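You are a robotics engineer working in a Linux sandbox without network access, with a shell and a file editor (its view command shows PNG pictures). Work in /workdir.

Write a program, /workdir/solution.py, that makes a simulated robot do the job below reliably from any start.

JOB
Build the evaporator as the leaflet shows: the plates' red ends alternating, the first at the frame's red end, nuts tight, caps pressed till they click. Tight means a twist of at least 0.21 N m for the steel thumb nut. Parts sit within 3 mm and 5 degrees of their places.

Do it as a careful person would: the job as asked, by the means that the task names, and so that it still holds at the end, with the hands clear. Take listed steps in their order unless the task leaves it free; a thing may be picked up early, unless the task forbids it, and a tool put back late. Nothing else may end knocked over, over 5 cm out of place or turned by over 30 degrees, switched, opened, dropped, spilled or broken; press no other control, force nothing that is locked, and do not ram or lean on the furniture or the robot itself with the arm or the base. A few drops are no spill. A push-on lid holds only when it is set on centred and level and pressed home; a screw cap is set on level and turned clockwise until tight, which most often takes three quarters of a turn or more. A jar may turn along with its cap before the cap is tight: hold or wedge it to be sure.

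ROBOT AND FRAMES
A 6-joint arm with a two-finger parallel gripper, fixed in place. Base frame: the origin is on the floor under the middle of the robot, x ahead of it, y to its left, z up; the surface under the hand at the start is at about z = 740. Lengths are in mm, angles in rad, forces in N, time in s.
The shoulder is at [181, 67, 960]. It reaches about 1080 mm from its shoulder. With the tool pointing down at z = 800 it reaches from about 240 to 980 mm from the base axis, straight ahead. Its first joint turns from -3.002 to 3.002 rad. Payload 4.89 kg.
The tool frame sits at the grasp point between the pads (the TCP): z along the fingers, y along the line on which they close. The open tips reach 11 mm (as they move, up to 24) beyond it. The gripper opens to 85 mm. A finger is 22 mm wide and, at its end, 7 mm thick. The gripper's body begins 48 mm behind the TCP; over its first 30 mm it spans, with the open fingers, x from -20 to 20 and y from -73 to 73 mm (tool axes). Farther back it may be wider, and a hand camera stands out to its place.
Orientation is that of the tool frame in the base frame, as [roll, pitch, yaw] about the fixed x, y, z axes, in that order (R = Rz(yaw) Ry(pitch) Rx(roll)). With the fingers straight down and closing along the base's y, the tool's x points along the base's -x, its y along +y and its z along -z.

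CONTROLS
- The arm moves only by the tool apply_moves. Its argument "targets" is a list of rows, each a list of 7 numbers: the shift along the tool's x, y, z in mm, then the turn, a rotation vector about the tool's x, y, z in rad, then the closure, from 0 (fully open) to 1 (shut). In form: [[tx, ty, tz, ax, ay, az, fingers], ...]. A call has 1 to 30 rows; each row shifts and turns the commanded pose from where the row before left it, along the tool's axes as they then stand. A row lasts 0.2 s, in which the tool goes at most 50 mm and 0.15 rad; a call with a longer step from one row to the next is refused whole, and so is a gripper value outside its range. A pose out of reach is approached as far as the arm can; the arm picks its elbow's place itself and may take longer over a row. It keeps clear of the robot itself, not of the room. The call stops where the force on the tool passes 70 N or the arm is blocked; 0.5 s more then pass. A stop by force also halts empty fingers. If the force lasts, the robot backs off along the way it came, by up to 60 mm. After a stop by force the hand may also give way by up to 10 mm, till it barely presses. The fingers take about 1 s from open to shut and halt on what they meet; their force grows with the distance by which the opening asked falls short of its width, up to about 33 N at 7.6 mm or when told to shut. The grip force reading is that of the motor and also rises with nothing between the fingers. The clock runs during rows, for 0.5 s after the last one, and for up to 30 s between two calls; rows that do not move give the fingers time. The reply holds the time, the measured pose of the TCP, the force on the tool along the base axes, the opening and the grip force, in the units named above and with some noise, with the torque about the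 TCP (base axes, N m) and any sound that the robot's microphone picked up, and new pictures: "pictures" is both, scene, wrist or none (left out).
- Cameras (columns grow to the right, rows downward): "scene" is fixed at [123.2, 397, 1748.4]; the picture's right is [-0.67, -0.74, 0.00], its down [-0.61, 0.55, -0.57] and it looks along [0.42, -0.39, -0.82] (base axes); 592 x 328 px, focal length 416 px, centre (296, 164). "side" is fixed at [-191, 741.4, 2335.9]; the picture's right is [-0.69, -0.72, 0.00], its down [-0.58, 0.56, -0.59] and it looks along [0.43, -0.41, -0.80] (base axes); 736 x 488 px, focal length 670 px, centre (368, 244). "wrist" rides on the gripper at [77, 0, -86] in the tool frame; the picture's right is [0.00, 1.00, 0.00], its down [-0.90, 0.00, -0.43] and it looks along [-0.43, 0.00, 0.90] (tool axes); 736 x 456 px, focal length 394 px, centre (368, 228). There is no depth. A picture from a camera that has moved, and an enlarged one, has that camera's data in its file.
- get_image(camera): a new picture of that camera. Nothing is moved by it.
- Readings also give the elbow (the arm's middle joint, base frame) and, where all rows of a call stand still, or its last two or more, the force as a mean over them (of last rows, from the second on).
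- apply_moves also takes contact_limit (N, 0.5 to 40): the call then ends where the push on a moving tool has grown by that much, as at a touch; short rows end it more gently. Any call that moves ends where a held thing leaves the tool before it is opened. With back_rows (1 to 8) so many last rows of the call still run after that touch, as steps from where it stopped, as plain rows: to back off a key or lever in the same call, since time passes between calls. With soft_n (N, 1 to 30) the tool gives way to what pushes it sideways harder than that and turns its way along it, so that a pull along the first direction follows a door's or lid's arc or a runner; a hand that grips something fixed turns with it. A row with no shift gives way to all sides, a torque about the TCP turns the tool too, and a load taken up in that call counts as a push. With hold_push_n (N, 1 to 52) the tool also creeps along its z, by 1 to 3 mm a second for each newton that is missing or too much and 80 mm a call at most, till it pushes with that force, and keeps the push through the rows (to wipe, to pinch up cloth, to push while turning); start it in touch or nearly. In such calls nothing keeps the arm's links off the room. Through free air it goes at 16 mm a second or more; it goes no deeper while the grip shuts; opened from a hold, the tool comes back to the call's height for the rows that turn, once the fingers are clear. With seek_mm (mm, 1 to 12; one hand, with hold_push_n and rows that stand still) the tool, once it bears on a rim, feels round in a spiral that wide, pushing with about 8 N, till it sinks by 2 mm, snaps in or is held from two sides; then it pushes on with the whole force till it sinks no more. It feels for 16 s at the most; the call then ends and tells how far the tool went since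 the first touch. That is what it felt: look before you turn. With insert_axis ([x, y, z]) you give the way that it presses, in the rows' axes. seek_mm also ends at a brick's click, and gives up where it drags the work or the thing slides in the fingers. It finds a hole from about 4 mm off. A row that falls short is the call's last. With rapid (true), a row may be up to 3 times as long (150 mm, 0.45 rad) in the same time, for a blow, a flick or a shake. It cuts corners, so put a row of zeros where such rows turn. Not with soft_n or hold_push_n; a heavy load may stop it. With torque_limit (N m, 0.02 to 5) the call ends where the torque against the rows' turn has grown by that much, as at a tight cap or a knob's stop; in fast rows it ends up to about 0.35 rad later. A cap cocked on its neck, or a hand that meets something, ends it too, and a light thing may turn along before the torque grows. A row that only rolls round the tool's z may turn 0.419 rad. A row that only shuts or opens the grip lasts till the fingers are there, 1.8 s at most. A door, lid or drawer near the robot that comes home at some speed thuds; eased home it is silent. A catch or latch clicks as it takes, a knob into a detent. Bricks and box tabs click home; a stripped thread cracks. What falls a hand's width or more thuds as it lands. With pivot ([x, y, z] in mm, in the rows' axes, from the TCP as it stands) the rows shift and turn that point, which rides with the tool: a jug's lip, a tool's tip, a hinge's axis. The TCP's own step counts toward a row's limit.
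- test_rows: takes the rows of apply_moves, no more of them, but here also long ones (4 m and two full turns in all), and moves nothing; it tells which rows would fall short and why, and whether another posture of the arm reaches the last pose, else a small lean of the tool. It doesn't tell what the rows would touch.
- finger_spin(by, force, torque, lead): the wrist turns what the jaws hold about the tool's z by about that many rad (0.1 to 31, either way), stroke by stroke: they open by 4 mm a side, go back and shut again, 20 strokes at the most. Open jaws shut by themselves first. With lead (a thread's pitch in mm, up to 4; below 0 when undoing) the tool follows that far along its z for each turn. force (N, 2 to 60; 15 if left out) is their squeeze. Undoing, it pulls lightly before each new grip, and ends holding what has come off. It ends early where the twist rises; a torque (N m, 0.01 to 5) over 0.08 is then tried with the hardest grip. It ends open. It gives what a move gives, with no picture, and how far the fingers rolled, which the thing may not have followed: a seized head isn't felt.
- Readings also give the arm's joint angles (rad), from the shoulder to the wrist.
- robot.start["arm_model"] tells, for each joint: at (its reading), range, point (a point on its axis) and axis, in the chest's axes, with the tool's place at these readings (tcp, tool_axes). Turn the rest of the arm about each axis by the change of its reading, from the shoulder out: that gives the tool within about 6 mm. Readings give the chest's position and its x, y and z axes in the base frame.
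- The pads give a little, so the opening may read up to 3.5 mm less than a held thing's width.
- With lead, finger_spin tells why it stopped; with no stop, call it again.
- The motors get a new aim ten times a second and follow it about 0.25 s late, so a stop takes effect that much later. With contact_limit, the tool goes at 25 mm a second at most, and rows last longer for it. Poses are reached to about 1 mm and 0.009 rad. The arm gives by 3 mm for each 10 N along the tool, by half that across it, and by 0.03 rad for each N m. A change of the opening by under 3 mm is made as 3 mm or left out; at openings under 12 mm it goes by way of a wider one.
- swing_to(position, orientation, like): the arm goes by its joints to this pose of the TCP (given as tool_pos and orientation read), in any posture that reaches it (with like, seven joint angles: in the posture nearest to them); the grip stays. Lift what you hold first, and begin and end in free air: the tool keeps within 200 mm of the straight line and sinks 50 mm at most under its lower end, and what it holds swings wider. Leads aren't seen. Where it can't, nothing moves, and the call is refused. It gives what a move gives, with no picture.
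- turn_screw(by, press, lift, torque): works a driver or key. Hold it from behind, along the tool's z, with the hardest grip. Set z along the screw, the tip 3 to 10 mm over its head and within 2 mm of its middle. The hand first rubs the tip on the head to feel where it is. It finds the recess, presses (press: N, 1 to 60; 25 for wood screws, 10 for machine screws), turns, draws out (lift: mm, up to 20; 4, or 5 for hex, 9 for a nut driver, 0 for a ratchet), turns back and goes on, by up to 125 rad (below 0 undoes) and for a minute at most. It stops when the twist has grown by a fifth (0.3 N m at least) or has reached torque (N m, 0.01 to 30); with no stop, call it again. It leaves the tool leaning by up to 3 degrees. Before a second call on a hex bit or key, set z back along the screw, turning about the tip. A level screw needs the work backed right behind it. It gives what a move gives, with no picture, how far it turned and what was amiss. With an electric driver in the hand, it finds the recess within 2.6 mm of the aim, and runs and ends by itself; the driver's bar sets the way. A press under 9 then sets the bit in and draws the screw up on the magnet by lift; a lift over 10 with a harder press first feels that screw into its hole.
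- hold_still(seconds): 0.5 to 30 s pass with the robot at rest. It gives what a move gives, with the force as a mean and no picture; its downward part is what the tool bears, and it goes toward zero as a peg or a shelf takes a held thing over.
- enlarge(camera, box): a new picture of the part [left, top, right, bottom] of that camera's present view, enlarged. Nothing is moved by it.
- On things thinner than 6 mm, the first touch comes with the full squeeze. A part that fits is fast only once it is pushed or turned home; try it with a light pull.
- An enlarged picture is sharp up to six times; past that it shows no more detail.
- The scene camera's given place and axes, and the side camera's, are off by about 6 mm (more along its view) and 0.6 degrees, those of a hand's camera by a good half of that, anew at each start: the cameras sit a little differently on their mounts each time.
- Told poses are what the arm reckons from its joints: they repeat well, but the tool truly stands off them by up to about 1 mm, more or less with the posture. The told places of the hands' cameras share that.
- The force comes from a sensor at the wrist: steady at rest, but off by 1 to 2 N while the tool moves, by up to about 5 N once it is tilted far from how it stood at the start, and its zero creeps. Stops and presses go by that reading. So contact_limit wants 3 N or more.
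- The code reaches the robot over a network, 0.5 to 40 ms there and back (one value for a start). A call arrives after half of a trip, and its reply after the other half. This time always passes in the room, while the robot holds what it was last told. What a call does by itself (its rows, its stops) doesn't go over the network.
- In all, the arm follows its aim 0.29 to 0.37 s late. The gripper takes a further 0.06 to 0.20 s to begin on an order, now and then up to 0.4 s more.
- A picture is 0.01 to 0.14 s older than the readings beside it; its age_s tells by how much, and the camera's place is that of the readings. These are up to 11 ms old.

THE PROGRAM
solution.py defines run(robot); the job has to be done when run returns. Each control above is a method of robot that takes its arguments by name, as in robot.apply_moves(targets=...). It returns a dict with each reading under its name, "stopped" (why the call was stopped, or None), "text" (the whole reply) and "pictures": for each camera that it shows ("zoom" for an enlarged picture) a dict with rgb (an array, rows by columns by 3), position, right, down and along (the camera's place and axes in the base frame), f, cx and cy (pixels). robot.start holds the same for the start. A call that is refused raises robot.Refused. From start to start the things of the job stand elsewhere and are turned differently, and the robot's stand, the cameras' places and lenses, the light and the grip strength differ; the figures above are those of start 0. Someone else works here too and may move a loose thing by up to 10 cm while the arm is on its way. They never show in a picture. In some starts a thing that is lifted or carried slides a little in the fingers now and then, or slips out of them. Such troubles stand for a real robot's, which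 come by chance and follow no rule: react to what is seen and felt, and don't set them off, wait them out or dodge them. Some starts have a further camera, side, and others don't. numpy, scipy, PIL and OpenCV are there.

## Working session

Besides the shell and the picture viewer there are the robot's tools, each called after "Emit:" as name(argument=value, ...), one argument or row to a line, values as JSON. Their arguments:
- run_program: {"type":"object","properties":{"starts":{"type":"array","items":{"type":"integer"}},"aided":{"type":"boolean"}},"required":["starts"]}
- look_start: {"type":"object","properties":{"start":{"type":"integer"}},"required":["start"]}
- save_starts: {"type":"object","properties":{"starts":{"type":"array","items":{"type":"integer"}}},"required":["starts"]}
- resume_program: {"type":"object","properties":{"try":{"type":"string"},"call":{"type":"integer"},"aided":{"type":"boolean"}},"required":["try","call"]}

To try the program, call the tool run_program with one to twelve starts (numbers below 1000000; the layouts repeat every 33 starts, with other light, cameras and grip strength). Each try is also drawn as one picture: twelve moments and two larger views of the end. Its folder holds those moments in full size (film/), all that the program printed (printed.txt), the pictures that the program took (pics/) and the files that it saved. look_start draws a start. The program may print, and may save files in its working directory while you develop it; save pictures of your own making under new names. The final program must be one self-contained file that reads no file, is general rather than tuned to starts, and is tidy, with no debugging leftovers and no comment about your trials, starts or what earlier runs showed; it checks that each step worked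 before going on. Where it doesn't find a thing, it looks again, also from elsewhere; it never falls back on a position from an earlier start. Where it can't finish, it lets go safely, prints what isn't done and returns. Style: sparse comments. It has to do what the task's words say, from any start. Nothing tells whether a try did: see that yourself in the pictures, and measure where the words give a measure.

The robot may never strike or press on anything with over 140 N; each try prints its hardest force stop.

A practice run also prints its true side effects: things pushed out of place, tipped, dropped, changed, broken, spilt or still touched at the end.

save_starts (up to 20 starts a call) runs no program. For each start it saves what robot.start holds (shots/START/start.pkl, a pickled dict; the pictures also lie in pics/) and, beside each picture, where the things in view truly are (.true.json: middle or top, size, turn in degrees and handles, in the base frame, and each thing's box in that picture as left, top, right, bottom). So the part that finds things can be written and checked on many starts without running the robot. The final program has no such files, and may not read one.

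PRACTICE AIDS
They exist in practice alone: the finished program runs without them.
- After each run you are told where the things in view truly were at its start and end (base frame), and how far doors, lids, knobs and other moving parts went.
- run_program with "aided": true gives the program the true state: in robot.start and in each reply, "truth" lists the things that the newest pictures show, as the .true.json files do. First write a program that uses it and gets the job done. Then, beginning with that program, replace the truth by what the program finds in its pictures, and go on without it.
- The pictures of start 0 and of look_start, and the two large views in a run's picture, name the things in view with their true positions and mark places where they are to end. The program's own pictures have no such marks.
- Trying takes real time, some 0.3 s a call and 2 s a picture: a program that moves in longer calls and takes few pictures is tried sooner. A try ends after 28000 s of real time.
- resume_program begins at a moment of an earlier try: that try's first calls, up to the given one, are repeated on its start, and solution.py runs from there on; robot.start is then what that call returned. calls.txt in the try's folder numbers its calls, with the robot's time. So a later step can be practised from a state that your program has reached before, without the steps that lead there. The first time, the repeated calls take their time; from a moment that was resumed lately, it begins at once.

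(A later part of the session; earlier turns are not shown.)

```bash
cd /workdir && wc -l src/*.py && cat src/a_arm.py
```

```text
  222 src/a_arm.py
  439 src/b_see.py
  678 src/c_job.py
 1339 total
"""Builds the plate evaporator: channel plates, pressure plate, thumb nuts and port caps."""
from contextlib import suppress
from functools import partial
from itertools import chain, permutations, product

import cv2
import numpy as np
from scipy.ndimage import gaussian_filter1d
from scipy.optimize import least_squares
from scipy.spatial.transform import Rotation

TABLE = 740.0
UP = np.array([0.0, 0.0, 1.0])
FULL_GAP = 85.3


class Failed(Exception):
    pass


# ---------------------------------------------------------------- geometry

def vec(*a):
    return np.array(a, float)


def norm(v):
    return float(np.linalg.norm(v))


def unit(v):
    return v / np.maximum(np.linalg.norm(v, axis=-1, keepdims=True), 1e-9)


def rotv(v):
    return Rotation.from_rotvec(v).as_matrix()


def turn_of(R):
    return Rotation.from_matrix(R).as_rotvec()


def rotz(a):
    return rotv(a * UP)


def wrap(a):
    return (a + np.pi) % (2 * np.pi) - np.pi


def down(yaw, pitch=0.0):
    """Tool axes with the fingers down; the camera looks towards yaw, and pitch swings the tips that way."""
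    return rotz(yaw) @ rotv([0, -pitch, 0]) @ np.diag([-1.0, 1.0, -1.0])


class Pose:
    def __init__(self, t, R=np.eye(3)):
        self.t, self.R = np.array(t, float), R

    def __matmul__(self, other):
        return Pose(self.at(other.t), self.R @ other.R)

    def at(self, points):
        return np.asarray(points, float) @ self.R.T + self.t

    def inv(self):
        return Pose(-self.R.T @ self.t, self.R.T)

    def shifted(self, by):
        return Pose(self.t + by, self.R)

    @property
    def yaw(self):
        return float(np.arctan2(self.R[1, 0], self.R[0, 0]))


def flat(x, y, z, yaw=0.0):
    return Pose([x, y, z], rotz(yaw))


def tip_reach(gap):
    """How far the fingertips stand beyond the TCP at an opening."""
    return np.sqrt(57.15 ** 2 - (gap / 2 - 5.2) ** 2) - 33.1


# ---------------------------------------------------------------- the arm

class Arm:
    WRIST_BACK, WRIST_LINK, WRIST_SIDE, STRETCH, ROLL_LIMIT = 242.0, 100.0, 134.0, 813.0, 2.98

    def __init__(self, robot):
        self.robot, self.read = robot, robot.start
        chest = Pose(self.read["chest position"], np.array(self.read["chest axes"], float).T)
        self.base = chest.at(self.read["arm_model"]["point"][0])
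        self.closure = float(np.clip(1 - self.gap / FULL_GAP, 0, 1))
        self.aim = self.pose
        self.sounds = []

    @property
    def pose(self):
        return Pose(self.read["tool_pos"], Rotation.from_euler("xyz", self.read["orientation"]).as_matrix())

    @property
    def gap(self):
        return self.read["finger_gap"]

    @property
    def force(self):
        return np.array(self.read.get("mean force", self.read["force"]), float)

    def bearing(self, point):
        d = point - self.base
        return float(np.arctan2(d[1], d[0]))

    def wrist(self, point, z):
        """The wrist's centre, and the axes that the last joint's angle is counted from."""
        centre = point - self.WRIST_BACK * z
        a = self.bearing(centre) - np.arcsin(min(1.0, self.WRIST_SIDE / norm((centre - self.base)[:2])))
        side = vec(-np.sin(a), np.cos(a), 0)
        out = unit(np.cross(z, side))
        return centre, out, np.cross(out, z), side

    def roll(self, pose):
        _, out, across, _ = self.wrist(pose.t, pose.R[:, 2])
        return float(np.arctan2(pose.R[:, 0] @ across, -pose.R[:, 0] @ out))

    def rolled(self, point, z, roll):
        _, out, across, _ = self.wrist(point, z)
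        x = across * np.sin(roll) - out * np.cos(roll)
        return Pose(point, np.column_stack([x, np.cross(z, x), z]))

    def forearm_end(self, pose):
        centre, out, _, side = self.wrist(pose.t, pose.R[:, 2])
        return centre - self.WRIST_LINK * out - self.WRIST_SIDE * side

    def reaches(self, pose):
        d = self.forearm_end(pose) - self.base
        clear_of_body = norm(d[:2]) > 230 and -1.49 - 0.00079 * norm(d[:2]) < np.arctan2(d[1], d[0]) < 2.05
        return clear_of_body and norm(d) < self.STRETCH and abs(self.roll(pose)) < self.ROLL_LIMIT

    def note(self, reply):
        self.read = reply
        self.sounds += [str(v) for k, v in reply.items() if "sound" in k or "hear" in k]

    def clicked(self):
        return any(word in sound for sound in self.sounds for word in ("click", "snap"))

    def rows(self, rows, **options):
        """Runs rows; tells whether all of them ran in full."""
        rows = [[float(v) for v in row] for row in rows]
        for i in range(0, len(rows), 30):
            self.note(self.robot.apply_moves(targets=rows[i:i + 30], **options))
            if self.read["stopped"] or any(k.startswith("out of reach") for k in self.read):
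                return False
        return True

    def pulled_in(self, pose):
        """The pose, brought towards the robot or round to its front as far as it takes to reach it."""
        inward = unit((self.base - pose.t) * [1, 1, 0])
        nearer = (pose.shifted(d * way) for d in range(0, 320, 8) for way in (inward, np.cross(inward, UP)))
        return next((p for p in nearer if self.reaches(p)), pose)

    def path(self, start, goal, n):
        """Poses along a straight line, with the last joint turning evenly so that it stays in range."""
        z0, z1, r0, r1 = start.R[:, 2], goal.R[:, 2], self.roll(start), self.roll(goal)
        return [self.rolled(start.t + (goal.t - start.t) * s, unit(z0 + (z1 - z0) * s), r0 + (r1 - r0) * s)
                for s in np.arange(1, n) / n] + [goal]

    def leg(self, start, goal, step):
        n = int(max(1, np.ceil(norm(goal.t - start.t) / step)))
        while True:
            path = self.path(start, goal, n)
            steps = [a.inv() @ b for a, b in zip([start] + path, path)]
            rows = [[*s.t, *turn_of(s.R), self.closure] for s in steps]
            most = max(norm(row[3:6]) for row in rows)
            if most < 0.145:
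                return rows
            n = max(n + 1, int(n * most / 0.145))

    def move(self, *goals, step=45.0, gap=None, rest=1, **options):
        if gap is not None:
            self.closure = float(np.clip(1 - gap / FULL_GAP, 0, 1))
        start = self.aim
        rows = [row for a, b in zip((start,) + goals, goals) for row in self.leg(a, b, step)]
        done = self.rows(rows + [[0] * 6 + [self.closure]] * rest, **options)
        goal, now = goals[-1], self.pose
        if not done and "contact_limit" in options and len(goals) == 1:
            way = unit(goal.t - start.t)
            self.aim = Pose(start.t + way * (way @ (now.t - start.t)), goal.R)
        elif not done:
            self.aim = now
        elif options:
            self.aim = goal
        else:
            self.aim = Pose((goal.t + now.t) / 2, rotv(0.3 * turn_of(now.R @ goal.R.T)) @ goal.R)
        return done

    def settle(self, goal, **options):
        """Moves, and repeats the move until the reading agrees with the goal."""
        for slack in (0.4, 0.5, 0.6, 0.7, 0.8, 0.9):
            if not self.move(goal, **options):
                return False
            now = self.pose
            if norm((now.t - goal.t)[:2]) < slack and abs(turn_of(now.R @ goal.R.T)[2]) < 0.0055:
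                break
        return True

    def grip(self, gap):
        self.closure = float(np.clip(1 - gap / FULL_GAP, 0, 1))
        self.rows([[0] * 6 + [self.closure]] * 2)

    def twist(self, angle, **options):
        """Rolls the tool round its own z."""
        n = int(np.ceil(abs(angle) / 0.4))
        done = self.rows([[0, 0, 0, 0, 0, angle / n, self.closure]] * n, **options)
        self.aim = self.aim @ Pose([0, 0, 0], rotz(angle)) if done else self.pose
        return done

    def seek(self):
        """Feels round for a hole straight below, and pushes down into it."""
        self.rows([[0] * 6 + [self.closure]] * 2, hold_push_n=8, seek_mm=4, insert_axis=(-self.pose.R[2]).tolist())
        self.aim = self.pose
```

```bash
cd /workdir && sed -n 1,330p src/b_see.py
```

```text
# ---------------------------------------------------------------- the parts' edges

BLUE, RED, YELLOW, DARK, BEAD, ANY, STEEL = range(7)
LEAST_STEP = vec(0.12, 0.12, 0.12, 0.12, 0.15, 0.05, 0.12)


def samples(points, tangents, kind, low, fillet):
    """Rows of: point, the point that counts instead where its wall faces the camera (NaN: none), tangent, fillet, kind."""
    return np.column_stack([points, low, tangents, np.tile([fillet, kind], (len(points), 1))])


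def line(a, b, z, kind, n, wall=0.0, fillet=0.0):
    """An edge that has its colour on the left."""
    a, b = vec(*a, z), vec(*b, z)
    points = a + np.outer((np.arange(n) + 0.5) / n, b - a)
    return samples(points, np.tile(unit(b - a), (n, 1)), kind, points - wall * UP, fillet)


def ring(x, y, z, radius, kind, n, wall=0.0, flare=0.0, hole=False):
    a = (np.arange(n) + 0.5) * 2 * np.pi / n
    out = np.column_stack([np.cos(a), np.sin(a), 0 * a])
    points = vec(x, y, z) + radius * out
    return samples(points, np.cross(UP, out) * (-1 if hole else 1), kind, points + flare * out - wall * UP, 0)


def roller(radius, half, kind):
    """The edges of a cylinder that lies along y; of a coloured one, only the outline."""
    a = np.linspace(-1, 1, 12)
    axis, out = radius * UP, np.column_stack([np.sin(a), 0 * a, np.cos(a)])
    ends = [samples(axis + [0, s * half, 0] + radius * out, np.cross(out, [0, s, 0]), kind,
                    axis + [0, s * half, 0] + radius * out * (1 if kind == ANY else -1), 0) for s in (-1, 1)]
    return np.vstack(ends + [line((0, s - s * half), (0, s * half - s), radius, kind, 10, fillet=radius) for s in (-1, 1)])


def box(low, high):
    return vec(*low), vec(*high)


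STUDS = [(-33, -46), (33, 46), (33, -46), (-33, 46)]
PINS = [(-91, 0), (91, 0)]
PORTS = [(69, -13.5), (69, 13.5), (-69, -13.5), (-69, 13.5)]
RACK, BED, PIN_TOP, STUD_TOP, PLATE_PITCH = 14.0, 24.0, 70.0, 81.0, 4.0
COVER_TOP, PORT_TOP = 6.0, 32.0
STACK_TOP = BED + 8 * PLATE_PITCH
LEAFLET_WIDTH = 425.0


def frame_edges():
    rim = dict(wall=7.6, fillet=1.5)
    return np.vstack([line((-114, -58), (100, -58), 12.9, BLUE, 50, **rim),
                      line((100, 58), (-114, 58), 12.9, BLUE, 50, **rim),
                      line((-118.1, 56), (-118.1, -56), 12.9, BLUE, 56, **rim),
                      line((118.3, -56), (118.3, 56), 12.9, RED, 36, **rim),
                      line((103.75, -56), (103.75, -32), 14.4, BLUE, 10), line((103.75, 32), (103.75, 56), 14.4, BLUE, 10)]
                     + [ring(x, y, STUD_TOP, 3.15, ANY, 20, wall=np.nan) for x, y in STUDS])


def plate_edges():
    edges = [line((-76, -25.2), (76, -25.2), 3, BEAD, 40), line((50, 25.1), (-50, 25.1), 3, BEAD, 28),
             line((83.5, 26), (83.5, 8), 3.7, RED, 8), line((83.5, -8), (83.5, -26), 3.7, RED, 8),
             line((100, 8), (100, 21), 3.7, RED, 6, wall=3), line((100, -21), (100, -8), 3.7, RED, 6, wall=3)]
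    for s in (-1, 1):
        edges += [line((s * 80.9, -21), (s * 80.9, -7), 3, BEAD, 8), line((s * 55.1, 22), (s * 62.9, 2), 3, BEAD, 8),
                  line((s * 67, -1.4), (s * 77, -2.6), 3, BEAD, 5), ring(s * 68.9, 13.4, 3, 9.77, BEAD, 24)]
    return np.vstack(edges)


def cover_edges():
    corners = [(-105, -57), (105, -57), (105, 57), (-105, 57)]
    return np.vstack([line(a, b, COVER_TOP, BLUE, int(norm(vec(*a) - b) / 4), wall=np.nan)
                      for a, b in zip(corners, corners[1:] + corners)]
                     + [ring(x, y, PORT_TOP, 5.5, DARK, 24) for x, y in PORTS])


FIXED = 1e5
# How firmly a fit holds on to: shift x, y, z; turn x, y, z; the swell of all edges by blur or glare.
LEVEL = vec(0.02, 0.02, FIXED, FIXED, FIXED, 1, FIXED)
RAISED = vec(0.02, 0.02, 1, FIXED, FIXED, 1, FIXED)
TILTED = vec(0.02, 0.02, 0.05, 2, 2, 1, FIXED)
ROUND = vec(0.02, 0.02, FIXED, FIXED, FIXED, FIXED, 2)
CENTRED = vec(0.02, 0.02, FIXED, FIXED, FIXED, FIXED, FIXED)
SLIDING = vec(2, 2, 0.02, FIXED, FIXED, FIXED, 2)
STILL = np.full(7, FIXED)
WIDE, NEAR = (9, 6, 4, 2.5, 1.5, 1.2), (4, 2.5, 1.5, 1.2)


class Part:
    """A kind of part; its origin is the middle of its underside, and x points to its red end."""

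    def __init__(self, name, edges, size, hold, count=1, width=0.0, opening=0.0, tips=0.0, waist=0.0):
        self.name, self.edges, self.height, self.hold, self.count = name, edges, size[2], hold, count
        self.box = box((-size[0] / 2, -size[1] / 2, 0), (size[0] / 2, size[1] / 2, size[2]))
        self.corners = np.array(list(product(*zip(*self.box))))
        self.round, self.span = size[0] == size[1], max(20.0, 0.6 * size[1])
        # Its width between the pads, their opening on the way in, the heights of their tips and of the hold.
        self.width, self.opening, self.tips, self.waist = width, opening, tips, waist


FRAME = Part("frame", frame_edges(), (240, 120, 14), TILTED)
PLATE = Part("channel plate", plate_edges(), (200, 56, 4), TILTED, 8, width=56, opening=70, tips=-2.5, waist=1.5)
COVER = Part("pressure plate", cover_edges(), (210, 114, 6), TILTED, width=12, opening=34, tips=8.5, waist=15)
NUT = Part("nut", ring(0, 0, 15, 4.3, DARK, 32), (28, 28, 15), ROUND, 4, width=27.5, opening=46, tips=2.5, waist=10)
CAP = Part("cap", ring(0, 0, 17.5, 10.85, YELLOW, 48, wall=17, flare=0.4), (22, 22, 18), ROUND, 4,
           width=21.6, opening=40, tips=9, waist=14)
LYING_NUT = Part("lying nut", roller(13.6, 5, ANY), (28, 20, 28), LEVEL, width=15, opening=36, tips=6, waist=14)
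LYING_CAP = Part("lying cap", roller(10.6, 8.8, YELLOW), (22, 18, 22), LEVEL, width=18, opening=36, tips=4, waist=11)
FAMILY = {part: kinds for kinds in [(PLATE,), (COVER,), (NUT, LYING_NUT), (CAP, LYING_CAP)] for part in kinds}
STUD_EDGES = ring(0, 0, STUD_TOP - 2, 4, STEEL, 40, wall=np.nan)
PORT_EDGES = ring(0, 0, STACK_TOP + PORT_TOP - 0.5, 5.5, DARK, 32)
NUT_RIM = ring(0, 0, 15, 13.45, ANY, 56, wall=np.nan)
NUT_FACE = np.vstack([NUT_RIM, ring(0, 0, 15, 4.3, ANY, 24, hole=True)])


def finger_boxes(gap):
    y, z = gap / 2, tip_reach(gap)
    one = [((-12, y - 0.5, z - 40), (12, y + 8.5, z + 0.5)), ((-15, y + 2, z - 80), (15, y + 19, z - 8)),
           ((-21, y - 8, -60), (21, y + 26, z - 42)), ((-15, y, -70), (15, 75, z - 52))]
    return [box(lo, hi) for lo, hi in one] + [box((lo[0], -hi[1], lo[2]), (hi[0], -lo[1], hi[2])) for lo, hi in one]


# ---------------------------------------------------------------- pictures

def camera_of(picture):
    axes = np.array([picture["right"], picture["down"], picture["along"]], float).T
    return Pose(picture["position"], Rotation.from_matrix(axes).as_matrix())


class View:
    """A picture of the hand camera, which is told to sit at `eye` on the tool and truly sits off that by `mount`."""

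    def __init__(self, picture, eye, mount, gap, screens):
        self.f, self.centre = picture["f"], vec(picture["cx"] - 0.5, picture["cy"] - 0.5)
        self.told = camera_of(picture)
        self.tool = self.told @ eye.inv()
        self.screens = [(self.tool, b) for b in finger_boxes(gap)] + screens
        self.remount(mount)
        rgb = picture["rgb"].astype(np.float32)
        grey = rgb[(np.ptp(rgb, axis=2) < 0.3 * rgb.mean(2)) & (rgb.mean(2) > 70) & (rgb.max(2) < 250)]
        white = np.median(grey[grey.sum(1) >= np.median(grey.sum(1))], 0) if len(grey) > 2000 else vec(1, 1, 1)
        self.rgb = rgb / (150 * white / white.mean()).astype(np.float32)
        r, g, b = cv2.split(self.rgb)
        dark = -np.log((r + g + b) / 3 + 0.15)
        self.layers = [b - r, r - g, g - b, -(r + g + b) / 3, dark, np.log(self.rgb + 0.15), r - b]

    def remount(self, mount):
        self.camera = self.told @ Pose(mount[:3], rotv(mount[3:]))

    def pixels(self, points):
        p = self.camera.inv().at(points)
        return self.f * p[..., :2] / np.maximum(p[..., 2:], 1) + self.centre

    def rays(self, uv):
        uv = np.asarray(uv, float)
        return np.concatenate([(uv - self.centre) / self.f, np.ones(uv.shape[:-1] + (1,))], -1) @ self.camera.R.T

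    def on_level(self, uv, z):
        d = self.rays(uv)
        return self.camera.t + d * (z - self.camera.t[2]) / np.minimum(d[..., 2:], -0.05)

    def in_line(self, a, b, within):
        """Whether two points lie on much the same line of sight."""
        return norm(np.subtract(*self.on_level(self.pixels([a, b]), TABLE))) < within

    def inside(self, uv):
        h, w = self.rgb.shape[:2]
        return ((uv > 1) & (uv < [w - 2, h - 2])).all(-1)

    def shows(self, points, screens=()):
        """Which points lie in the picture with no known box in front of them."""
        points = np.atleast_2d(points)
        seen = self.inside(self.pixels(points))
        for pose, (low, high) in [*self.screens, *screens]:
            local = pose.inv()
            eye = local.at(self.camera.t)
            way = local.at(points) - eye + 1e-9
            a, b = (low - eye) / way, (high - eye) / way
            seen &= np.maximum(np.minimum(a, b).max(1), 0) > np.minimum(np.maximum(a, b).min(1), 1)
        return seen

    def match(self, edges, pose, reach, screens=()):
        """Looks across each edge for its like. Gives the model points, the normals of the planes through the
        camera and the edges found, which were found, which should show, and a pixel's size."""
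        eye = self.camera.t
        P, T, kind = pose.at(edges[:, :3]), edges[:, 6:9] @ pose.R.T, edges[:, 10].astype(int)
        facing = (np.cross(T, pose.R[:, 2]) * (eye - P)).sum(1) > 0
        usable = ~facing | np.isfinite(edges[:, 5])
        P = np.where((facing & usable)[:, None], pose.at(edges[:, 3:6]), P)
        out = unit(np.cross(T, eye - P))
        P = P + out * edges[:, 9:10]
        pixel = float(np.median(np.linalg.norm(P - eye, axis=1))) / self.f
        step, blur = pixel / 2, max(0.9 * pixel, reach / 8)
        k = int((reach + 3 * max(blur, 1)) / step)
        s = np.arange(-k, k + 1) * step
        uv = self.pixels(P[:, None] + out[:, None] * s[:, None]).astype(np.float32)
        shown = usable & self.inside(uv).all(1) & self.shows(P + out, screens) & self.shows(P - out, screens)
        score = np.zeros(uv.shape[:2])
        for c in np.unique(kind):
            i = kind == c
            cut = cv2.remap(self.layers[c], uv[i, :, 0], uv[i, :, 1], cv2.INTER_LINEAR).astype(float)
            if c == BEAD:
                sigma = max(blur, 0.9) / step
                score[i] = -2 * sigma ** 2 * gaussian_filter1d(cut, sigma, axis=1, order=2, mode="nearest")
            else:
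                slope = -2.5 * blur / step * gaussian_filter1d(cut, blur / step, axis=1, order=1, mode="nearest")
                score[i] = np.sqrt((slope ** 2).mean(2)) if c == ANY else slope
        rows = np.arange(len(P))
        peak = np.zeros(score.shape, bool)
        peak[:, 1:-1] = (score[:, 1:-1] >= score[:, :-2]) & (score[:, 1:-1] > score[:, 2:])
        peak &= (np.abs(s) <= reach) & (score > LEAST_STEP[kind, None])
        j = np.argmax(np.where(peak, score * (1 - 0.4 * (s / reach) ** 2), -1), 1).clip(1, 2 * k - 1)
        a, b, c = score[rows, j - 1], score[rows, j], score[rows, j + 1]
        offset = s[j] + step * np.clip(0.5 * (a - c) / np.minimum(a - 2 * b + c, -1e-9), -1, 1)
        normal = unit(np.cross(T, eye - P - out * offset[:, None]))
        return P, normal, shown & peak.any(1), shown, pixel


def solve(J, miss, scale, hold, held=0.0):
    """A robust least-squares step; `hold` ties each unknown to where it was at first, `held` ago."""
    x = np.zeros(J.shape[1])
    for spread in (4, 2, 1, 1):
        w = 1 / (1 + ((miss + J @ x) / (spread * scale)) ** 2)
        x = -np.linalg.solve(J.T @ (J * w[:, None]) + np.diag(hold ** 2), J.T @ (w * miss) + hold ** 2 * held)
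    return x


def pose_terms(pose, P, normal):
    local = normal @ pose.R
    return np.hstack([local, np.cross(pose.inv().at(P), local)])


class Fit:
    """The pose at which some edges best match a view, and the share of the visible ones that agree."""

    def __init__(self, edges, pose, view, hold, reaches=NEAR, screens=()):
        moved = np.zeros(7)
        for reach in reaches:
            pixel = norm(pose.t - view.camera.t) / view.f
            P, normal, found, shown, pixel = view.match(edges, pose, max(reach, 1.6 * pixel), screens)
            J = np.column_stack([pose_terms(pose, P, normal), np.ones(len(P))])[found]
            miss = (normal * (P - view.camera.t)).sum(1)[found]
            x = solve(J, miss, max(reach / 5, pixel / 3), hold, moved)
            pose, moved = pose @ Pose(x[:3], rotv(x[3:6])), moved + np.r_[x[:6], 0]
        agree = np.abs(miss + J @ x) < max(0.45, 0.7 * pixel)
        self.pose, self.count, self.share = pose, int(agree.sum()), agree.sum() / max(shown.sum(), 1)
        self.firmness = float(np.linalg.eigvalsh(J[agree, :2].T @ J[agree, :2])[0])

    def good(self, share=0.6, firmness=5.0):
        return self.share >= share and self.firmness >= firmness


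def calibrate(views, pose):
    """The hand camera's true place on its mount and the frame's pose, from several views of the frame."""
    mount, hold = np.zeros(6), np.r_[0.3, 0.3, 0.3, 60, 60, 60, LEVEL[:6]]
    for reach in (9, 7, 5, 3, 2, 1.5, 1.2):
        J, miss = [], []
        for view in views:
            view.remount(mount)
            P, normal, found, _, _ = view.match(FRAME.edges, pose, reach)
            J.append(np.hstack([-pose_terms(view.camera, P, normal), pose_terms(pose, P, normal)])[found])
            miss.append((normal * (P - view.camera.t)).sum(1)[found])
        x = solve(np.vstack(J), np.concatenate(miss), reach / 4, hold, np.r_[mount, np.zeros(6)])
        mount, pose = mount + x[:6], pose @ Pose(x[6:9], rotv(x[9:]))
    return mount, pose


# ---------------------------------------------------------------- finding parts

def patches(view, colour, z):
    """Patches of a colour, laid on the level z: middle, length, width, and the heading of the long side."""
    r, g, b = cv2.split(cv2.GaussianBlur(view.rgb, (0, 0), 0.7))
    mask = {"red": (r > 1.45 * g) & (r - g > 0.15), "blue": (b > 1.4 * r) & (b - r > 0.12) & (b > 1.1 * g),
            "yellow": (g > 1.7 * b) & (g - b > 0.2) & (g > 0.72 * r), "brass": (r > 1.2 * b) & (r - b > 0.1)}[colour]
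    for contour in cv2.findContours(mask.astype(np.uint8), cv2.RETR_EXTERNAL, cv2.CHAIN_APPROX_NONE)[0]:
        if len(contour) >= 12:
            points = view.on_level(contour[:, 0], z)[:, :2].astype(np.float32)
            middle, (length, width), angle = cv2.minAreaRect(points)
            yield vec(*middle, z), max(length, width), min(length, width), np.radians(angle + 90 * (width > length))


def heading_across(a, b):
    return np.arctan2(*(a - b)[1::-1]) + np.pi / 2


def guess_frames(view):
    for middle, length, width, heading in patches(view, "red", TABLE + 12):
        if 50 < length < 135 and width < 34:
            for side in (-1, 1):
                for slide in [0] if length > 110 else [length / 2 - 60, 60 - length / 2]:
                    yield flat(*middle[:2], TABLE, heading + side * np.pi / 2) @ Pose([-112, slide, 0])


def guess_plates(view):
    for z in (TABLE + RACK, TABLE):
        tabs = [p[0] for p in patches(view, "red", z + 3.7) if 13 < p[1] < 30 and p[2] > 8]
        for a, b in permutations(tabs, 2):
            if 29 < norm(a - b) < 39:
                yield flat(*(a + b)[:2] / 2, z, heading_across(a, b)) @ Pose([-91.5, 0, 0])


def guess_covers(view):
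    for middle, length, width, heading in patches(view, "blue", TABLE + COVER_TOP):
        if 150 < length < 235 and 90 < width < 135:
            for slide in [0] if length > 200 else [length / 2 - 105, 105 - length / 2]:
                yield flat(*middle[:2], TABLE, heading) @ Pose([slide, 0, 0])


def guess_aslant(part, view, known):
    """Ways in which a fallen plate may lie, from a pair of its red tabs or of its ports that no known one has."""
    colour, mark = ("red", vec(91.5, 17, 3.7)) if part is PLATE else ("brass", vec(69, 13.5, PORT_TOP))
    taken = [view.pixels(pose.at(mark * [x, y, 1])) for pose in known for x in (-1, 1) for y in (-1, 1)]
    marks = [p[0] for p in patches(view, colour, TABLE) if 12 < p[1] < 48 and p[2] > 0.5 * p[1]
             and all(norm(view.pixels(p[0]) - uv) > 10 for uv in taken)]
    eye = view.camera.t
    for a, b in permutations(marks, 2):
        middle = eye + ((a + b) / 2 - eye) * 2 * mark[1] / norm(a - b)
        if -15 < middle[2] - mark[2] - TABLE < 110 and view.shows(middle)[0]:
            for pitch, roll in product(np.arange(-0.5, 0.55, 0.1), (0, -0.25, 0.25)):
                R = rotz(heading_across(a, b)) @ rotv([0, pitch, 0]) @ rotv([roll, 0, 0])
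                pose = Pose(middle - R @ (mark * [1, 0, 1]), R)
                if -20 < pose.at(part.corners)[:, 2].min() - TABLE < 90:
                    yield pose


def guess_caps(view, z):
    """Yellow patches of a cap's size, and both ends of longer ones."""
    for middle, length, width, heading in patches(view, "yellow", z + 9):
        if 16 < width < 45 and length < 75:
            for slide in [0] if length < 36 else [0, length / 2 - 13, 13 - length / 2]:
                yield flat(*middle[:2], z).shifted(slide * rotz(heading)[:, 0])
```

```bash
cd /workdir && sed -n 330,700p src/b_see.py
```

```text
def guess_nuts(view, z, screens, lying=False):
    """Dark spots of a bore's size in an even grey ring; for lying nuts, grey patches that glint and stand alone."""
    h, w = view.rgb.shape[:2]
    corners = view.on_level([[0, 0], [w, 0], [0, h], [w, h]], z)[:, :2]
    low = np.maximum(corners.min(0), view.camera.t[:2] - 550)
    high = np.minimum(corners.max(0), view.camera.t[:2] + 550)
    x, y = np.meshgrid(np.arange(low[0], high[0]), np.arange(low[1], high[1]))
    uv = view.pixels(np.dstack([x, y, np.full(x.shape, z + NUT.height)])).astype(np.float32)
    dark, tint = (cv2.remap(layer, uv[..., 0], uv[..., 1], cv2.INTER_LINEAR)
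                  for layer in (view.layers[BEAD], np.ptp(view.layers[ANY], axis=2)))
    radius = np.hypot(*np.mgrid[-24:25, -24:25])

    def mean(image, inner, outer):
        kernel = ((radius >= inner) & (radius <= outer)).astype(np.float32)
        return cv2.filter2D(image, -1, kernel / kernel.sum())

    if lying:
        detail = np.abs(mean(dark, 0, 1) - mean(dark, 0, 4)).clip(0, 0.1)
        score = 6 * (cv2.GaussianBlur(detail, (0, 0), 6) - mean(detail, 19, 24))
    else:
        around = mean(dark, 6.5, 11)
        score = mean(dark, 0, 3.3) - around - 1.5 * np.sqrt(np.maximum(mean(dark ** 2, 6.5, 11) - around ** 2, 0))
    score *= view.inside(uv) * (mean(tint, 6.5, 11) < 0.25)
    rows, cols = np.nonzero((score > 0.08) & (score == cv2.dilate(score, np.ones((15, 15), np.uint8))))
    poses = [flat(x[rows[i], cols[i]], y[rows[i], cols[i]], z) for i in np.argsort(-score[rows, cols])]
    return [pose for pose in poses if view.shows(pose.t + NUT.height * UP, screens)[0]][:12 if lying else 30]


def distinct(part, fits, view):
    """The poses of the good fits, the surest first, without those that stand for the same part."""
    kept = []
    for fit in sorted(fits, key=lambda f: -f.count - 10 * (f.pose.t[2] > TABLE + RACK / 2)):
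        if fit.good() and fit.count > 0.33 * len(part.edges) and not any(view.in_line(fit.pose.t, p.t, 18) for p in kept):
            kept.append(fit.pose)
    return kept


def find_plates(part, view, fallen=False, known=()):
    """The frames or plates of a kind in a view: flat ones, and where one has fallen also slanted ones."""
    guesses = {FRAME: guess_frames, PLATE: guess_plates, COVER: guess_covers}[part](view)
    rough = [Fit(part.edges, pose, view, LEVEL, WIDE) for pose in guesses]
    fits = [Fit(part.edges, fit.pose, view, RAISED if part is PLATE else TILTED) for fit in rough if fit.good(0.2)]
    if fallen:
        sure = [*known, *(fit.pose for fit in fits if fit.good(0.88))]
        rough = [Fit(part.edges, pose, view, TILTED, WIDE[:3]) for pose in guess_aslant(part, view, sure)]
        best = sorted(rough, key=lambda fit: -fit.count)[:16]
        fits += [fit for fit in (Fit(part.edges, fit.pose, view, TILTED, WIDE[1:]) for fit in best) if fit.good(0.7)]
    return distinct(part, fits, view)


def upside_down(part, pose, view):
    """Whether the top of a nut or cap shows a sharp ring: the nut's boss or the cap's mouth."""
    radius = 8.5 if part is NUT else 7.0
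    a, r = np.meshgrid(np.arange(0, 6.28, 0.35 / radius), radius + 0.35 * np.arange(-6, 7))
    uv = view.pixels(pose.at(np.dstack([r * np.cos(a), r * np.sin(a), 0 * a + part.height]))).astype(np.float32)
    face = cv2.GaussianBlur(cv2.remap(view.layers[BEAD], uv[..., 0], uv[..., 1], cv2.INTER_LINEAR), (0, 0), 0.8)
    across, along = (np.abs(slope[2:-2]).max(0) for slope in np.gradient(face))
    return np.mean(across - 1.5 * along) > 0.012


def find_round(part, view, z, screens):
    """The nuts or caps that stand on a level, either way up."""
    if part is CAP:
        fits = [Fit(CAP.edges, pose, view, ROUND, WIDE[1:], screens) for pose in guess_caps(view, z)]
    else:
        fits = [Fit(NUT.edges, pose, view, ROUND, NEAR[1:], screens) for pose in guess_nuts(view, z, screens)]
        fits = [fit for fit in fits if fit.good(0.9) and (
            Fit(NUT_RIM, fit.pose, view, STILL, [1.6]).share > 0.3 or upside_down(NUT, fit.pose, view))]
    return distinct(part, fits, view)


def find_lying(part, view, z, screens, standing):
    guesses = guess_caps(view, z) if part is LYING_CAP else guess_nuts(view, z, screens, True)
    fits = [Fit(part.edges, pose @ flat(0, 0, 0, turn) @ Pose([0, 2, 0]), view, LEVEL, WIDE[1:], screens)
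            for pose in guesses if not any(view.in_line(pose.t, other.t, 18) for other in standing)
            for turn in np.arange(14) * np.pi / 7]
    return distinct(part, fits, view)


def find_leaflet(first, second):
    """The standing leaflet, as a list of one box or none, from the print that two views have in common."""
    sift = cv2.SIFT_create(contrastThreshold=0.02)
    (keys, looks), (keys2, looks2) = (
        sift.detectAndCompute(cv2.convertScaleAbs(v.rgb.mean(2), alpha=150), None) for v in (first, second))
    if min(len(keys), len(keys2)) < 30:
        return []
    pairs = [m for m, n in cv2.BFMatcher().knnMatch(looks, looks2, k=2) if m.distance < 0.85 * n.distance]
    a = unit(first.rays(np.reshape([keys[m.queryIdx].pt for m in pairs], (-1, 2))))
    b = unit(second.rays(np.reshape([keys2[m.trainIdx].pt for m in pairs], (-1, 2))))
    across, base = np.cross(a, b), second.camera.t - first.camera.t
    depth = (np.cross(base, b) * across).sum(1) / ((across ** 2).sum(1) + 1e-12)
    points = first.camera.t + a * depth[:, None]
    points = points[(np.abs(unit(across) @ base) < 3) & (depth > 80) & (depth < 900) & (points[:, 2] > TABLE + 30)]
    best = points[:0]
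    for p, q, r in np.random.default_rng(0).choice(points, (400, 3)) if len(points) >= 20 else []:
        normal = unit(np.cross(q - p, r - p))
        near = points[np.abs((points - p) @ normal) < 5]
        if norm(normal[:2]) > 0.5 and len(near) > len(best):
            best = near
    if len(best) < 20:
        return []
    normal = np.linalg.svd(best - best.mean(0), full_matrices=False)[2][2]
    normal *= np.sign(normal @ (first.camera.t - best[0]))
    along = unit(np.cross(UP, normal))
    pose = Pose(best.mean(0), np.column_stack([along, np.cross(normal, along), normal]))
    x, y, _ = np.sort(pose.inv().at(best), axis=0).T
    margin = np.clip(LEAFLET_WIDTH - (x[-2] - x[1]), 20, 60)
    return [(pose, box((x[1] - margin, (TABLE - pose.t[2]) / pose.R[2, 1], -120), (x[-2] + margin, y[-2] + 25, 2)))]
```

```bash
cd /workdir && sed -n 1,330p src/c_job.py
```

```text
# ---------------------------------------------------------------- room for the hand

HIGH = TABLE + 320.0
CARRY = TABLE + 110.0
THREAD_START, CAP_SEAT = STACK_TOP + 12.0, STACK_TOP + 14.5
TIGHT, HOLDING = 0.42, 0.25
SWING = 1.9


def hand_balls(gap):
    """Balls that cover the hand and its camera, in the tool's axes: x, y, z, radius."""
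    y, z = gap / 2, tip_reach(gap)
    finger = [(x, y + 4, z - up, 4.5) for x in (-7, 0, 7) for up in (4, 12)]
    finger += [(0, y + 8, z - 26, 12), (0, y + 12, z - 50, 18), (0, 46, -65, 26)]
    body = [(0, 0, -85, 44), (0, 0, -130, 48), (0, 0, -185, 48), (0, 0, -242, 60), (77, 0, -86, 25), (48, 0, -100, 24)]
    return np.array(finger + [(x, -y, z, r) for x, y, z, r in finger] + body)


def clearance(centres, radii, boxes):
    least = 1e3
    for pose, (low, high) in boxes:
        p = pose.inv().at(centres)
        outside = np.maximum(low - p, p - high)
        least = min(least, (np.linalg.norm(outside.clip(0), axis=1) + outside.max(1).clip(None, 0) - radii).min())
    return least


def grip_on(part, turn, pitch, lean=0.0):
    """The tool's pose in the part's axes; a pitched pad keeps its lowest corner at the part's tip height."""
    R = rotv([lean, 0, 0]) @ down(turn, pitch)
    aside = 0.0 if not part.round else 8 * abs(np.sin(pitch))
    beyond = (part.waist - part.tips - (11 - aside) * abs(np.sin(pitch))) / np.cos(pitch)
    tips = part.waist * UP + R[:, 2] * beyond - R[:, 0] * aside * np.sign(pitch)
    return Pose(tips - R[:, 2] * tip_reach(part.width), R)


def apart(a, b):
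    return norm((a.t - b.t)[:2])


class Slipped(Failed):
    pass


# ---------------------------------------------------------------- the job

class Job:
    def __init__(self, robot):
        self.robot, self.arm = robot, Arm(robot)
        self.eye, self.mount = self.arm.pose.inv() @ camera_of(robot.start["pictures"]["wrist"]), np.zeros(6)
        self.frame, self.berths, self.leaflet, self.racks = None, {}, [], []
        self.loose = {part: [] for part in FAMILY}
        self.built, self.missed, self.surveys = [], [], 0
        self.held, self.in_hand, self.awry, self.lost_at = None, None, False, None

    def fitted(self, part):
        return [seat for kind, seat in self.built if kind is part]

    def spare(self, part):
        return [(kind, pose) for kind in FAMILY[part] for pose in self.loose[kind]]

    # ---- getting about

    def room(self, tool, gap, boxes):
        """The least distance of the hand, the wrist and the forearm from some boxes."""
        arm, balls = self.arm, hand_balls(gap)
        centre, out, _, _ = arm.wrist(tool.t, tool.R[:, 2])
        end = arm.forearm_end(tool)
        links = [centre - arm.WRIST_LINK * out] + [end + (arm.base - end) * s for s in (0, 0.08, 0.16, 0.24, 0.32)]
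        return clearance(np.vstack([tool.at(balls[:, :3]), links]), np.r_[balls[:, 3], [55] * len(links)], boxes)

    def go(self, goal, gap=None):
        """Travels through free air, round the front of the leaflet where that is in the way."""
        arm, routes = self.arm, []

        def room(pose):
            if not arm.reaches(pose):
                return -100
            load = (pose @ self.in_hand).at(self.held.edges[::8, :3]) if self.held else [pose.t]
            return min(self.room(pose, arm.gap, self.leaflet), clearance(load, 10, self.leaflet))

        goal = arm.pulled_in(goal)
        front = unit(self.leaflet[0][0].R[:, 2] * [1, 1, 0]) if self.leaflet else np.zeros(3)
        enough = min(20, room(arm.aim), room(goal)) - 3
        for a, b in [(0, 0), (0, 70), (70, 0), (70, 70), (140, 0), (0, 140), (140, 140), (250, 70), (70, 250), (250, 250)]:
            route = [pose.shifted(d * front) for pose, d in ((arm.aim, a), (goal, b)) if d] + [goal]
            legs = zip([arm.aim] + route, route)
            routes.append((min(room(pose) for leg in legs for pose in arm.path(*leg, 12)), route))
            if routes[-1][0] >= enough:
                break
        arm.move(*max(routes, key=lambda r: r[0])[1], gap=gap)
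        self.check_grip()
        if arm.read["stopped"] and norm(arm.pose.t - goal.t) > 25:
            raise Failed("the arm did not get through: %s" % arm.read["stopped"])

    def raised(self, tool):
        """The tool's pose lifted until the fingertips and what they hold are over the studs."""
        lowest = tool.at([0, 0, tip_reach(self.held.width if self.held else 0)])[2]
        if self.held:
            lowest = min(lowest, (tool @ self.in_hand).at(self.held.corners)[:, 2].min())
        return tool.shifted(max(0.0, CARRY - lowest) * UP)

    def rise(self):
        start = self.arm.aim
        top = self.raised(start)
        if self.arm.reaches(top):
            self.arm.move(top, step=25)
        else:
            self.arm.move(start.shifted(30 * UP), self.arm.pulled_in(top), step=25)
        self.check_grip()

    def fits_grip(self, part):
        return -4.5 < self.arm.gap - part.width < 2.5

    def check_grip(self):
        if "left the tool" in str(self.arm.read["stopped"]) or self.held and not self.fits_grip(self.held):
            raise Slipped("a part slipped out of the fingers")

    # ---- looking

    def look(self):
        picture = self.robot.get_image(camera="wrist")["pictures"]["wrist"]
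        return View(picture, self.eye, self.mount, self.arm.gap, self.leaflet)

    def look_from(self, radius, bearing, z=HIGH, turn=0.0, pitch=0.0):
        spot = self.arm.base + radius * vec(np.cos(bearing), np.sin(bearing), 0)
        self.go(Pose([*spot[:2], z], down(bearing + turn, pitch)), FULL_GAP)
        return self.look()

    def look_round(self, point, z):
        """Views of a point from three sides, each from a place well clear of the leaflet."""
        radius, bearing = norm((point - self.arm.base)[:2]), self.arm.bearing(point)
        for back, aside, turn in ((60, 0, 0), (20, -50, 1.57), (20, 50, -1.57)):
            yield self.look_from(max(radius - back, 380), bearing + aside / radius, z, turn)

    def survey(self, middle):
        """Views of the table on both sides of a bearing; each survey looks from other places."""
        spots = [[(460, -0.6), (460, 0), (460, 0.6), (700, 0.6), (700, 0.2), (700, -0.2), (700, -0.6)],
                 [(540, -0.3), (400, 0), (540, 0.3), (540, 0.9), (800, 0.75), (800, 0.4), (620, 0), (800, -0.4),
                  (800, -0.75), (540, -0.9)],
                 [(680, a) for a in np.arange(-1.05, 1.1, 0.35)] + [(400, a) for a in (0.9, 0.3, -0.3, -0.9)]]
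        self.surveys += 1
        self.go(Pose([*self.arm.aim.t[:2], HIGH], down(self.arm.bearing(self.arm.aim.t))))
        for radius, turn in spots[(self.surveys - 1) % len(spots)]:
            yield self.look_from(radius, middle + turn)

    def begin(self):
        """Finds the frame and the leaflet, calibrates the hand camera on the frame, and lists the loose parts."""
        arm, scene = self.arm, self.robot.start["pictures"]["scene"]
        eye, along = vec(*scene["position"]), vec(*scene["along"])
        middle = arm.bearing(eye + along * (TABLE - eye[2]) / along[2])
        for _ in range(4):
            views = list(self.survey(middle))
            frames = [(norm(pose.t - view.camera.t), pose) for view in views for pose in find_plates(FRAME, view)]
            if not frames:
                continue
            seen = min(frames, key=lambda f: f[0])[1]
            radius, middle = norm((seen.t - arm.base)[:2]), arm.bearing(seen.t)
            pair = [self.look_from(radius - 60, middle + a, HIGH - 20, -2 * a, 0.45) for a in (-0.11, 0.11)]
            self.leaflet = find_leaflet(*pair)
            close = [self.look_from(radius - back, middle, TABLE + z, turn) for back, z, turn in
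                     [(110, 220, 0), (40, 190, 1.57), (0, 120, 1.57), (0, 120, 0), (0, 120, -1.57), (40, 190, -1.57)]]
            seen = (find_plates(FRAME, close[0]) + [seen])[0]
            mount, frame = calibrate(close, flat(*seen.t[:2], TABLE, seen.yaw))
            if all(Fit(FRAME.edges, frame, view, LEVEL).good(0.5) for view in close):
                break
        else:
            raise Failed("the frame was not found")
        self.mount, self.frame = mount, frame
        for view in views + pair:
            view.remount(mount)
        self.leaflet = find_leaflet(*pair)
        for view in views:
            view.screens += self.leaflet
        for part in PLATE, COVER, NUT, CAP:
            for view in views + close[:1]:
                self.notice(part, view)
        self.search(COVER)
        self.berths = {part: list(self.loose[part]) for part in (PLATE, COVER)}
        for pose in self.loose[PLATE]:
            bars = [box((x - 7, -42, 0), (x + 7, 42, RACK)) for x in (-55, 55)]
            if sum(apart(pose, other) < 100 for other in self.loose[PLATE]) < 3:
                bars.append(box((-50, -12, 0), (50, 12, RACK - 3)))
            self.racks += [(flat(*pose.t[:2], TABLE, pose.yaw), bar) for bar in bars]

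    def plates_in(self, view, part, fallen):
        known = [self.frame @ seat for seat in self.fitted(part)] if part is PLATE else []
        return [(part, pose) for pose in find_plates(part, view, fallen, known) if not any(
            view.in_line(pose.t, other.t, 12) and abs(wrap(pose.yaw - other.yaw)) < 0.1 for other in known)]

    def small_parts_in(self, view, part, lying, fallen):
        """The loose nuts or caps in a view; fallen ones may lie on their side, and on the pressure plate too."""
        screens = [(self.frame, box((-122, -62, 0), (122, 62, STUD_TOP + 10)))]
        if part is NUT:
            screens += [(pose, box(p.box[0] - [3, 3, RACK], p.box[1] + [3, 3, 28 if p is COVER else 3]))
                        for p in (PLATE, COVER) for pose in self.loose[p]]
        seen = []
        for z, hidden in [(0, screens), (STACK_TOP + COVER_TOP, self.bulk() + self.studs())][:1 + fallen]:
            standing = find_round(part, view, TABLE + z, hidden)
            tipped = find_lying(lying, view, TABLE + z, hidden, standing) if fallen else []
            seen += [(kind, pose) for kind, poses in ((part, standing), (lying, tipped)) for pose in poses
                     if not z or (np.abs(self.frame.inv().at(pose.t)[:2]) < (105, 57)).all()]
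        return seen

    def notice(self, part, view, fallen=False):
        """Brings the list of loose parts of a kind up to date, also with fallen ones; gives those that the view shows."""
        finder = self.plates_in if part in (PLATE, COVER) else self.small_parts_in
        seen = finder(view, *FAMILY[part], fallen or part in (LYING_NUT, LYING_CAP))
        for _, pose in seen:
            self.forget(part, pose)
        for kind, pose in seen:
            self.loose[kind].append(pose)
        return [pose for kind, pose in seen if kind is part]

    def forget(self, part, pose):
        for kind in FAMILY[part]:
            self.loose[kind] = [other for other in self.loose[kind] if apart(other, pose) > part.span]

    def search(self, part):
        """Looks for missing parts of a kind: round the hand, then all over the table, and twice more if there is none."""
        middle = self.arm.bearing(self.frame.t)
        first = chain(self.look_round(self.arm.aim.t, TABLE + 250), self.survey(middle))
        more = chain(self.survey(middle), self.survey(middle))
        for views, enough in (first, part.count - len(self.fitted(part))), (more, 1):
            while len(self.spare(part)) < enough and (view := next(views, None)):
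                self.notice(part, view, True)
        if not self.spare(part):
            raise Failed("a %s is nowhere to be seen" % part.name)

    def bulk(self):
        """Boxes round what has been built so far."""
        def post(x, y, half, top):
            return self.frame, box((x - half, y - half, 0), (x + half, y + half, top))

        boxes = [(self.frame, box((-100, -28, 0), (100, 28, BED + PLATE_PITCH * len(self.fitted(PLATE)))))]
        if self.fitted(COVER):
            boxes += [(self.frame, box((-102, -54, STACK_TOP), (102, 54, STACK_TOP + COVER_TOP - 2))),
                      (self.frame, box((-40, -6, 0), (40, 6, STACK_TOP + 23)))]
            boxes += [post(x, y, 8, STACK_TOP + PORT_TOP - 2.5) for x, y in PORTS]
        return boxes + [post(*seat.t[:2], part.width / 2, seat.t[2] + part.height) for part, seat in self.built if part.round]

    def see_frame(self, view, guessed=False):
        """Measures the frame anew, by the pressure plate once that hides it; tells whether its place is sure."""
        load = [(view.tool @ self.in_hand, self.held.box)] if self.held else []
        part, z = (COVER, STACK_TOP) if self.fitted(COVER) else (FRAME, 0)
        fit = Fit(part.edges, self.frame.shifted(z * UP), view, RAISED, WIDE[1:], self.bulk() + load)
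        unmoved = not guessed and fit.good(0.55, 3) and apart(fit.pose, self.frame) < (2.5 if z else 2)
        clear = fit.good(0.7, 15) and fit.count >= (70 if z else 90)
        if clear and not (unmoved and COVER in (part, self.held)):
            self.frame = flat(*fit.pose.t[:2], TABLE, fit.pose.yaw)
        return clear or unmoved

    def find_frame(self):
        """Looks for the frame all round where it last stood, with what is held off to one side of the view."""
        last = self.frame
        front = last.R[:, 1] * np.sign(last.R[:, 1] @ (self.arm.base - last.t))
        self.rise()
        for (back, along), turn in product([(140, 30), (230, 100), (60, 100)], (0, np.pi)):
            R = down(last.yaw + turn)
            self.go(Pose(last.t + back * front + along * R[:, 0] + 170 * UP, R))
            view = self.look()
            for self.frame in [last, *guess_frames(view)]:
                if self.see_frame(view, self.frame is not last):
                    return
            self.frame = last
        raise Failed("the frame is no longer to be seen")

    def see_held(self, view, lifted=True):
        """Fits the part between the fingers; a round one that has been lifted can only have slid down."""
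        part = self.held
        hold = SLIDING if lifted and part.round else part.hold
        for reaches in NEAR, (14,) + WIDE:
            fit = Fit(NUT_FACE if part is NUT else part.edges, view.tool @ self.in_hand, view, hold, reaches)
            if fit.good(0.6, 0.5 if hold is SLIDING else 3):
                self.in_hand = view.tool.inv() @ fit.pose
                return True
        return False

    # ---- picking up

    def choose_grip(self, part, pose):
        """The most upright grip that the arm reaches with room for the fingers and that has not missed yet, or None."""
        others = [(p, kind.box) for kind, poses in self.loose.items() for p in poses if 8 < apart(p, pose) < 250]
        boxes = self.leaflet + others + self.bulk() + self.studs() + [(self.frame, FRAME.box)]
        boxes += [rack for rack in self.racks if apart(rack[0], pose) < 200]
        if part in (PLATE, COVER):
            boxes.append((flat(*pose.t[:2], TABLE), box((-200, -200, -50), (200, 200, -5))))
            levels = [[grip_on(part, turn, 0, s * lean).shifted([way * slide, 0, 0])
                       for turn, s, way in product((0, np.pi), (-1, 1), (-1, 1))]
                      for slide in range(0, 85 if part is PLATE else 1, 14) for lean in (0, 0.03, 0.06, 0.1, 0.14)]
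        else:
            levels = [[grip_on(part, turn, pitch) for turn in np.arange(0, 6.28, 0.131 if part.round else np.pi)]
                      for pitch in (0, 0.1, -0.1, 0.2, -0.2, -0.3, -0.4, -0.5, -0.6, -0.7, -0.8, -0.9)]
        best = (-np.inf, None)
        for grips in levels:
            for grip in grips:
                tool = pose @ grip
                if self.arm.reaches(tool) and self.arm.reaches(tool.shifted(32 * UP)):
                    room = min(self.room(tool.shifted(up * UP), part.opening, boxes) for up in (0, 40))
                    misses = sum(apart(tool, old) < 20 and abs(tool.R[:, 1] @ old.R[:, 1]) > 0.94 for old in self.missed)
                    worth = min(room, 7) - 0.3 * abs(self.arm.roll(tool))
                    worth -= 6 * misses if part.round else 3 * misses + 0.5 * abs(grip.t[0]) ** 0.5
                    best = (worth, grip) if room > -12 and worth > best[0] else best
            if best[0] > 2:
                break
        return best[1]

    def studs(self):
        return [(self.frame, box((x - 4, y - 4, 0), (x + 4, y + 4, STUD_TOP))) for x, y in STUDS]

    def fetch(self, part):
        """Picks up a part: one that lies on others or has just been lost comes first, else the nearest."""
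        def order(item):
            kind, pose = item
            near = self.arm.base if self.lost_at is None else self.lost_at
            return norm(pose.t - near) - 20 * max(0, pose.at(part.corners)[:, 2].max() - TABLE - RACK - 8)

        for _ in range(16):
            self.search(part)
            grips = ((kind, pose, self.choose_grip(kind, pose)) for kind, pose in sorted(self.spare(part), key=order))
            choice = next((choice for choice in grips if choice[2]), None)
            if choice is None:
                self.loose.update({kind: [] for kind in FAMILY[part]})
            elif self.take(*choice):
                if self.held is part and not self.awry:
                    return
                if part.round:
                    self.stand_up(part)
```

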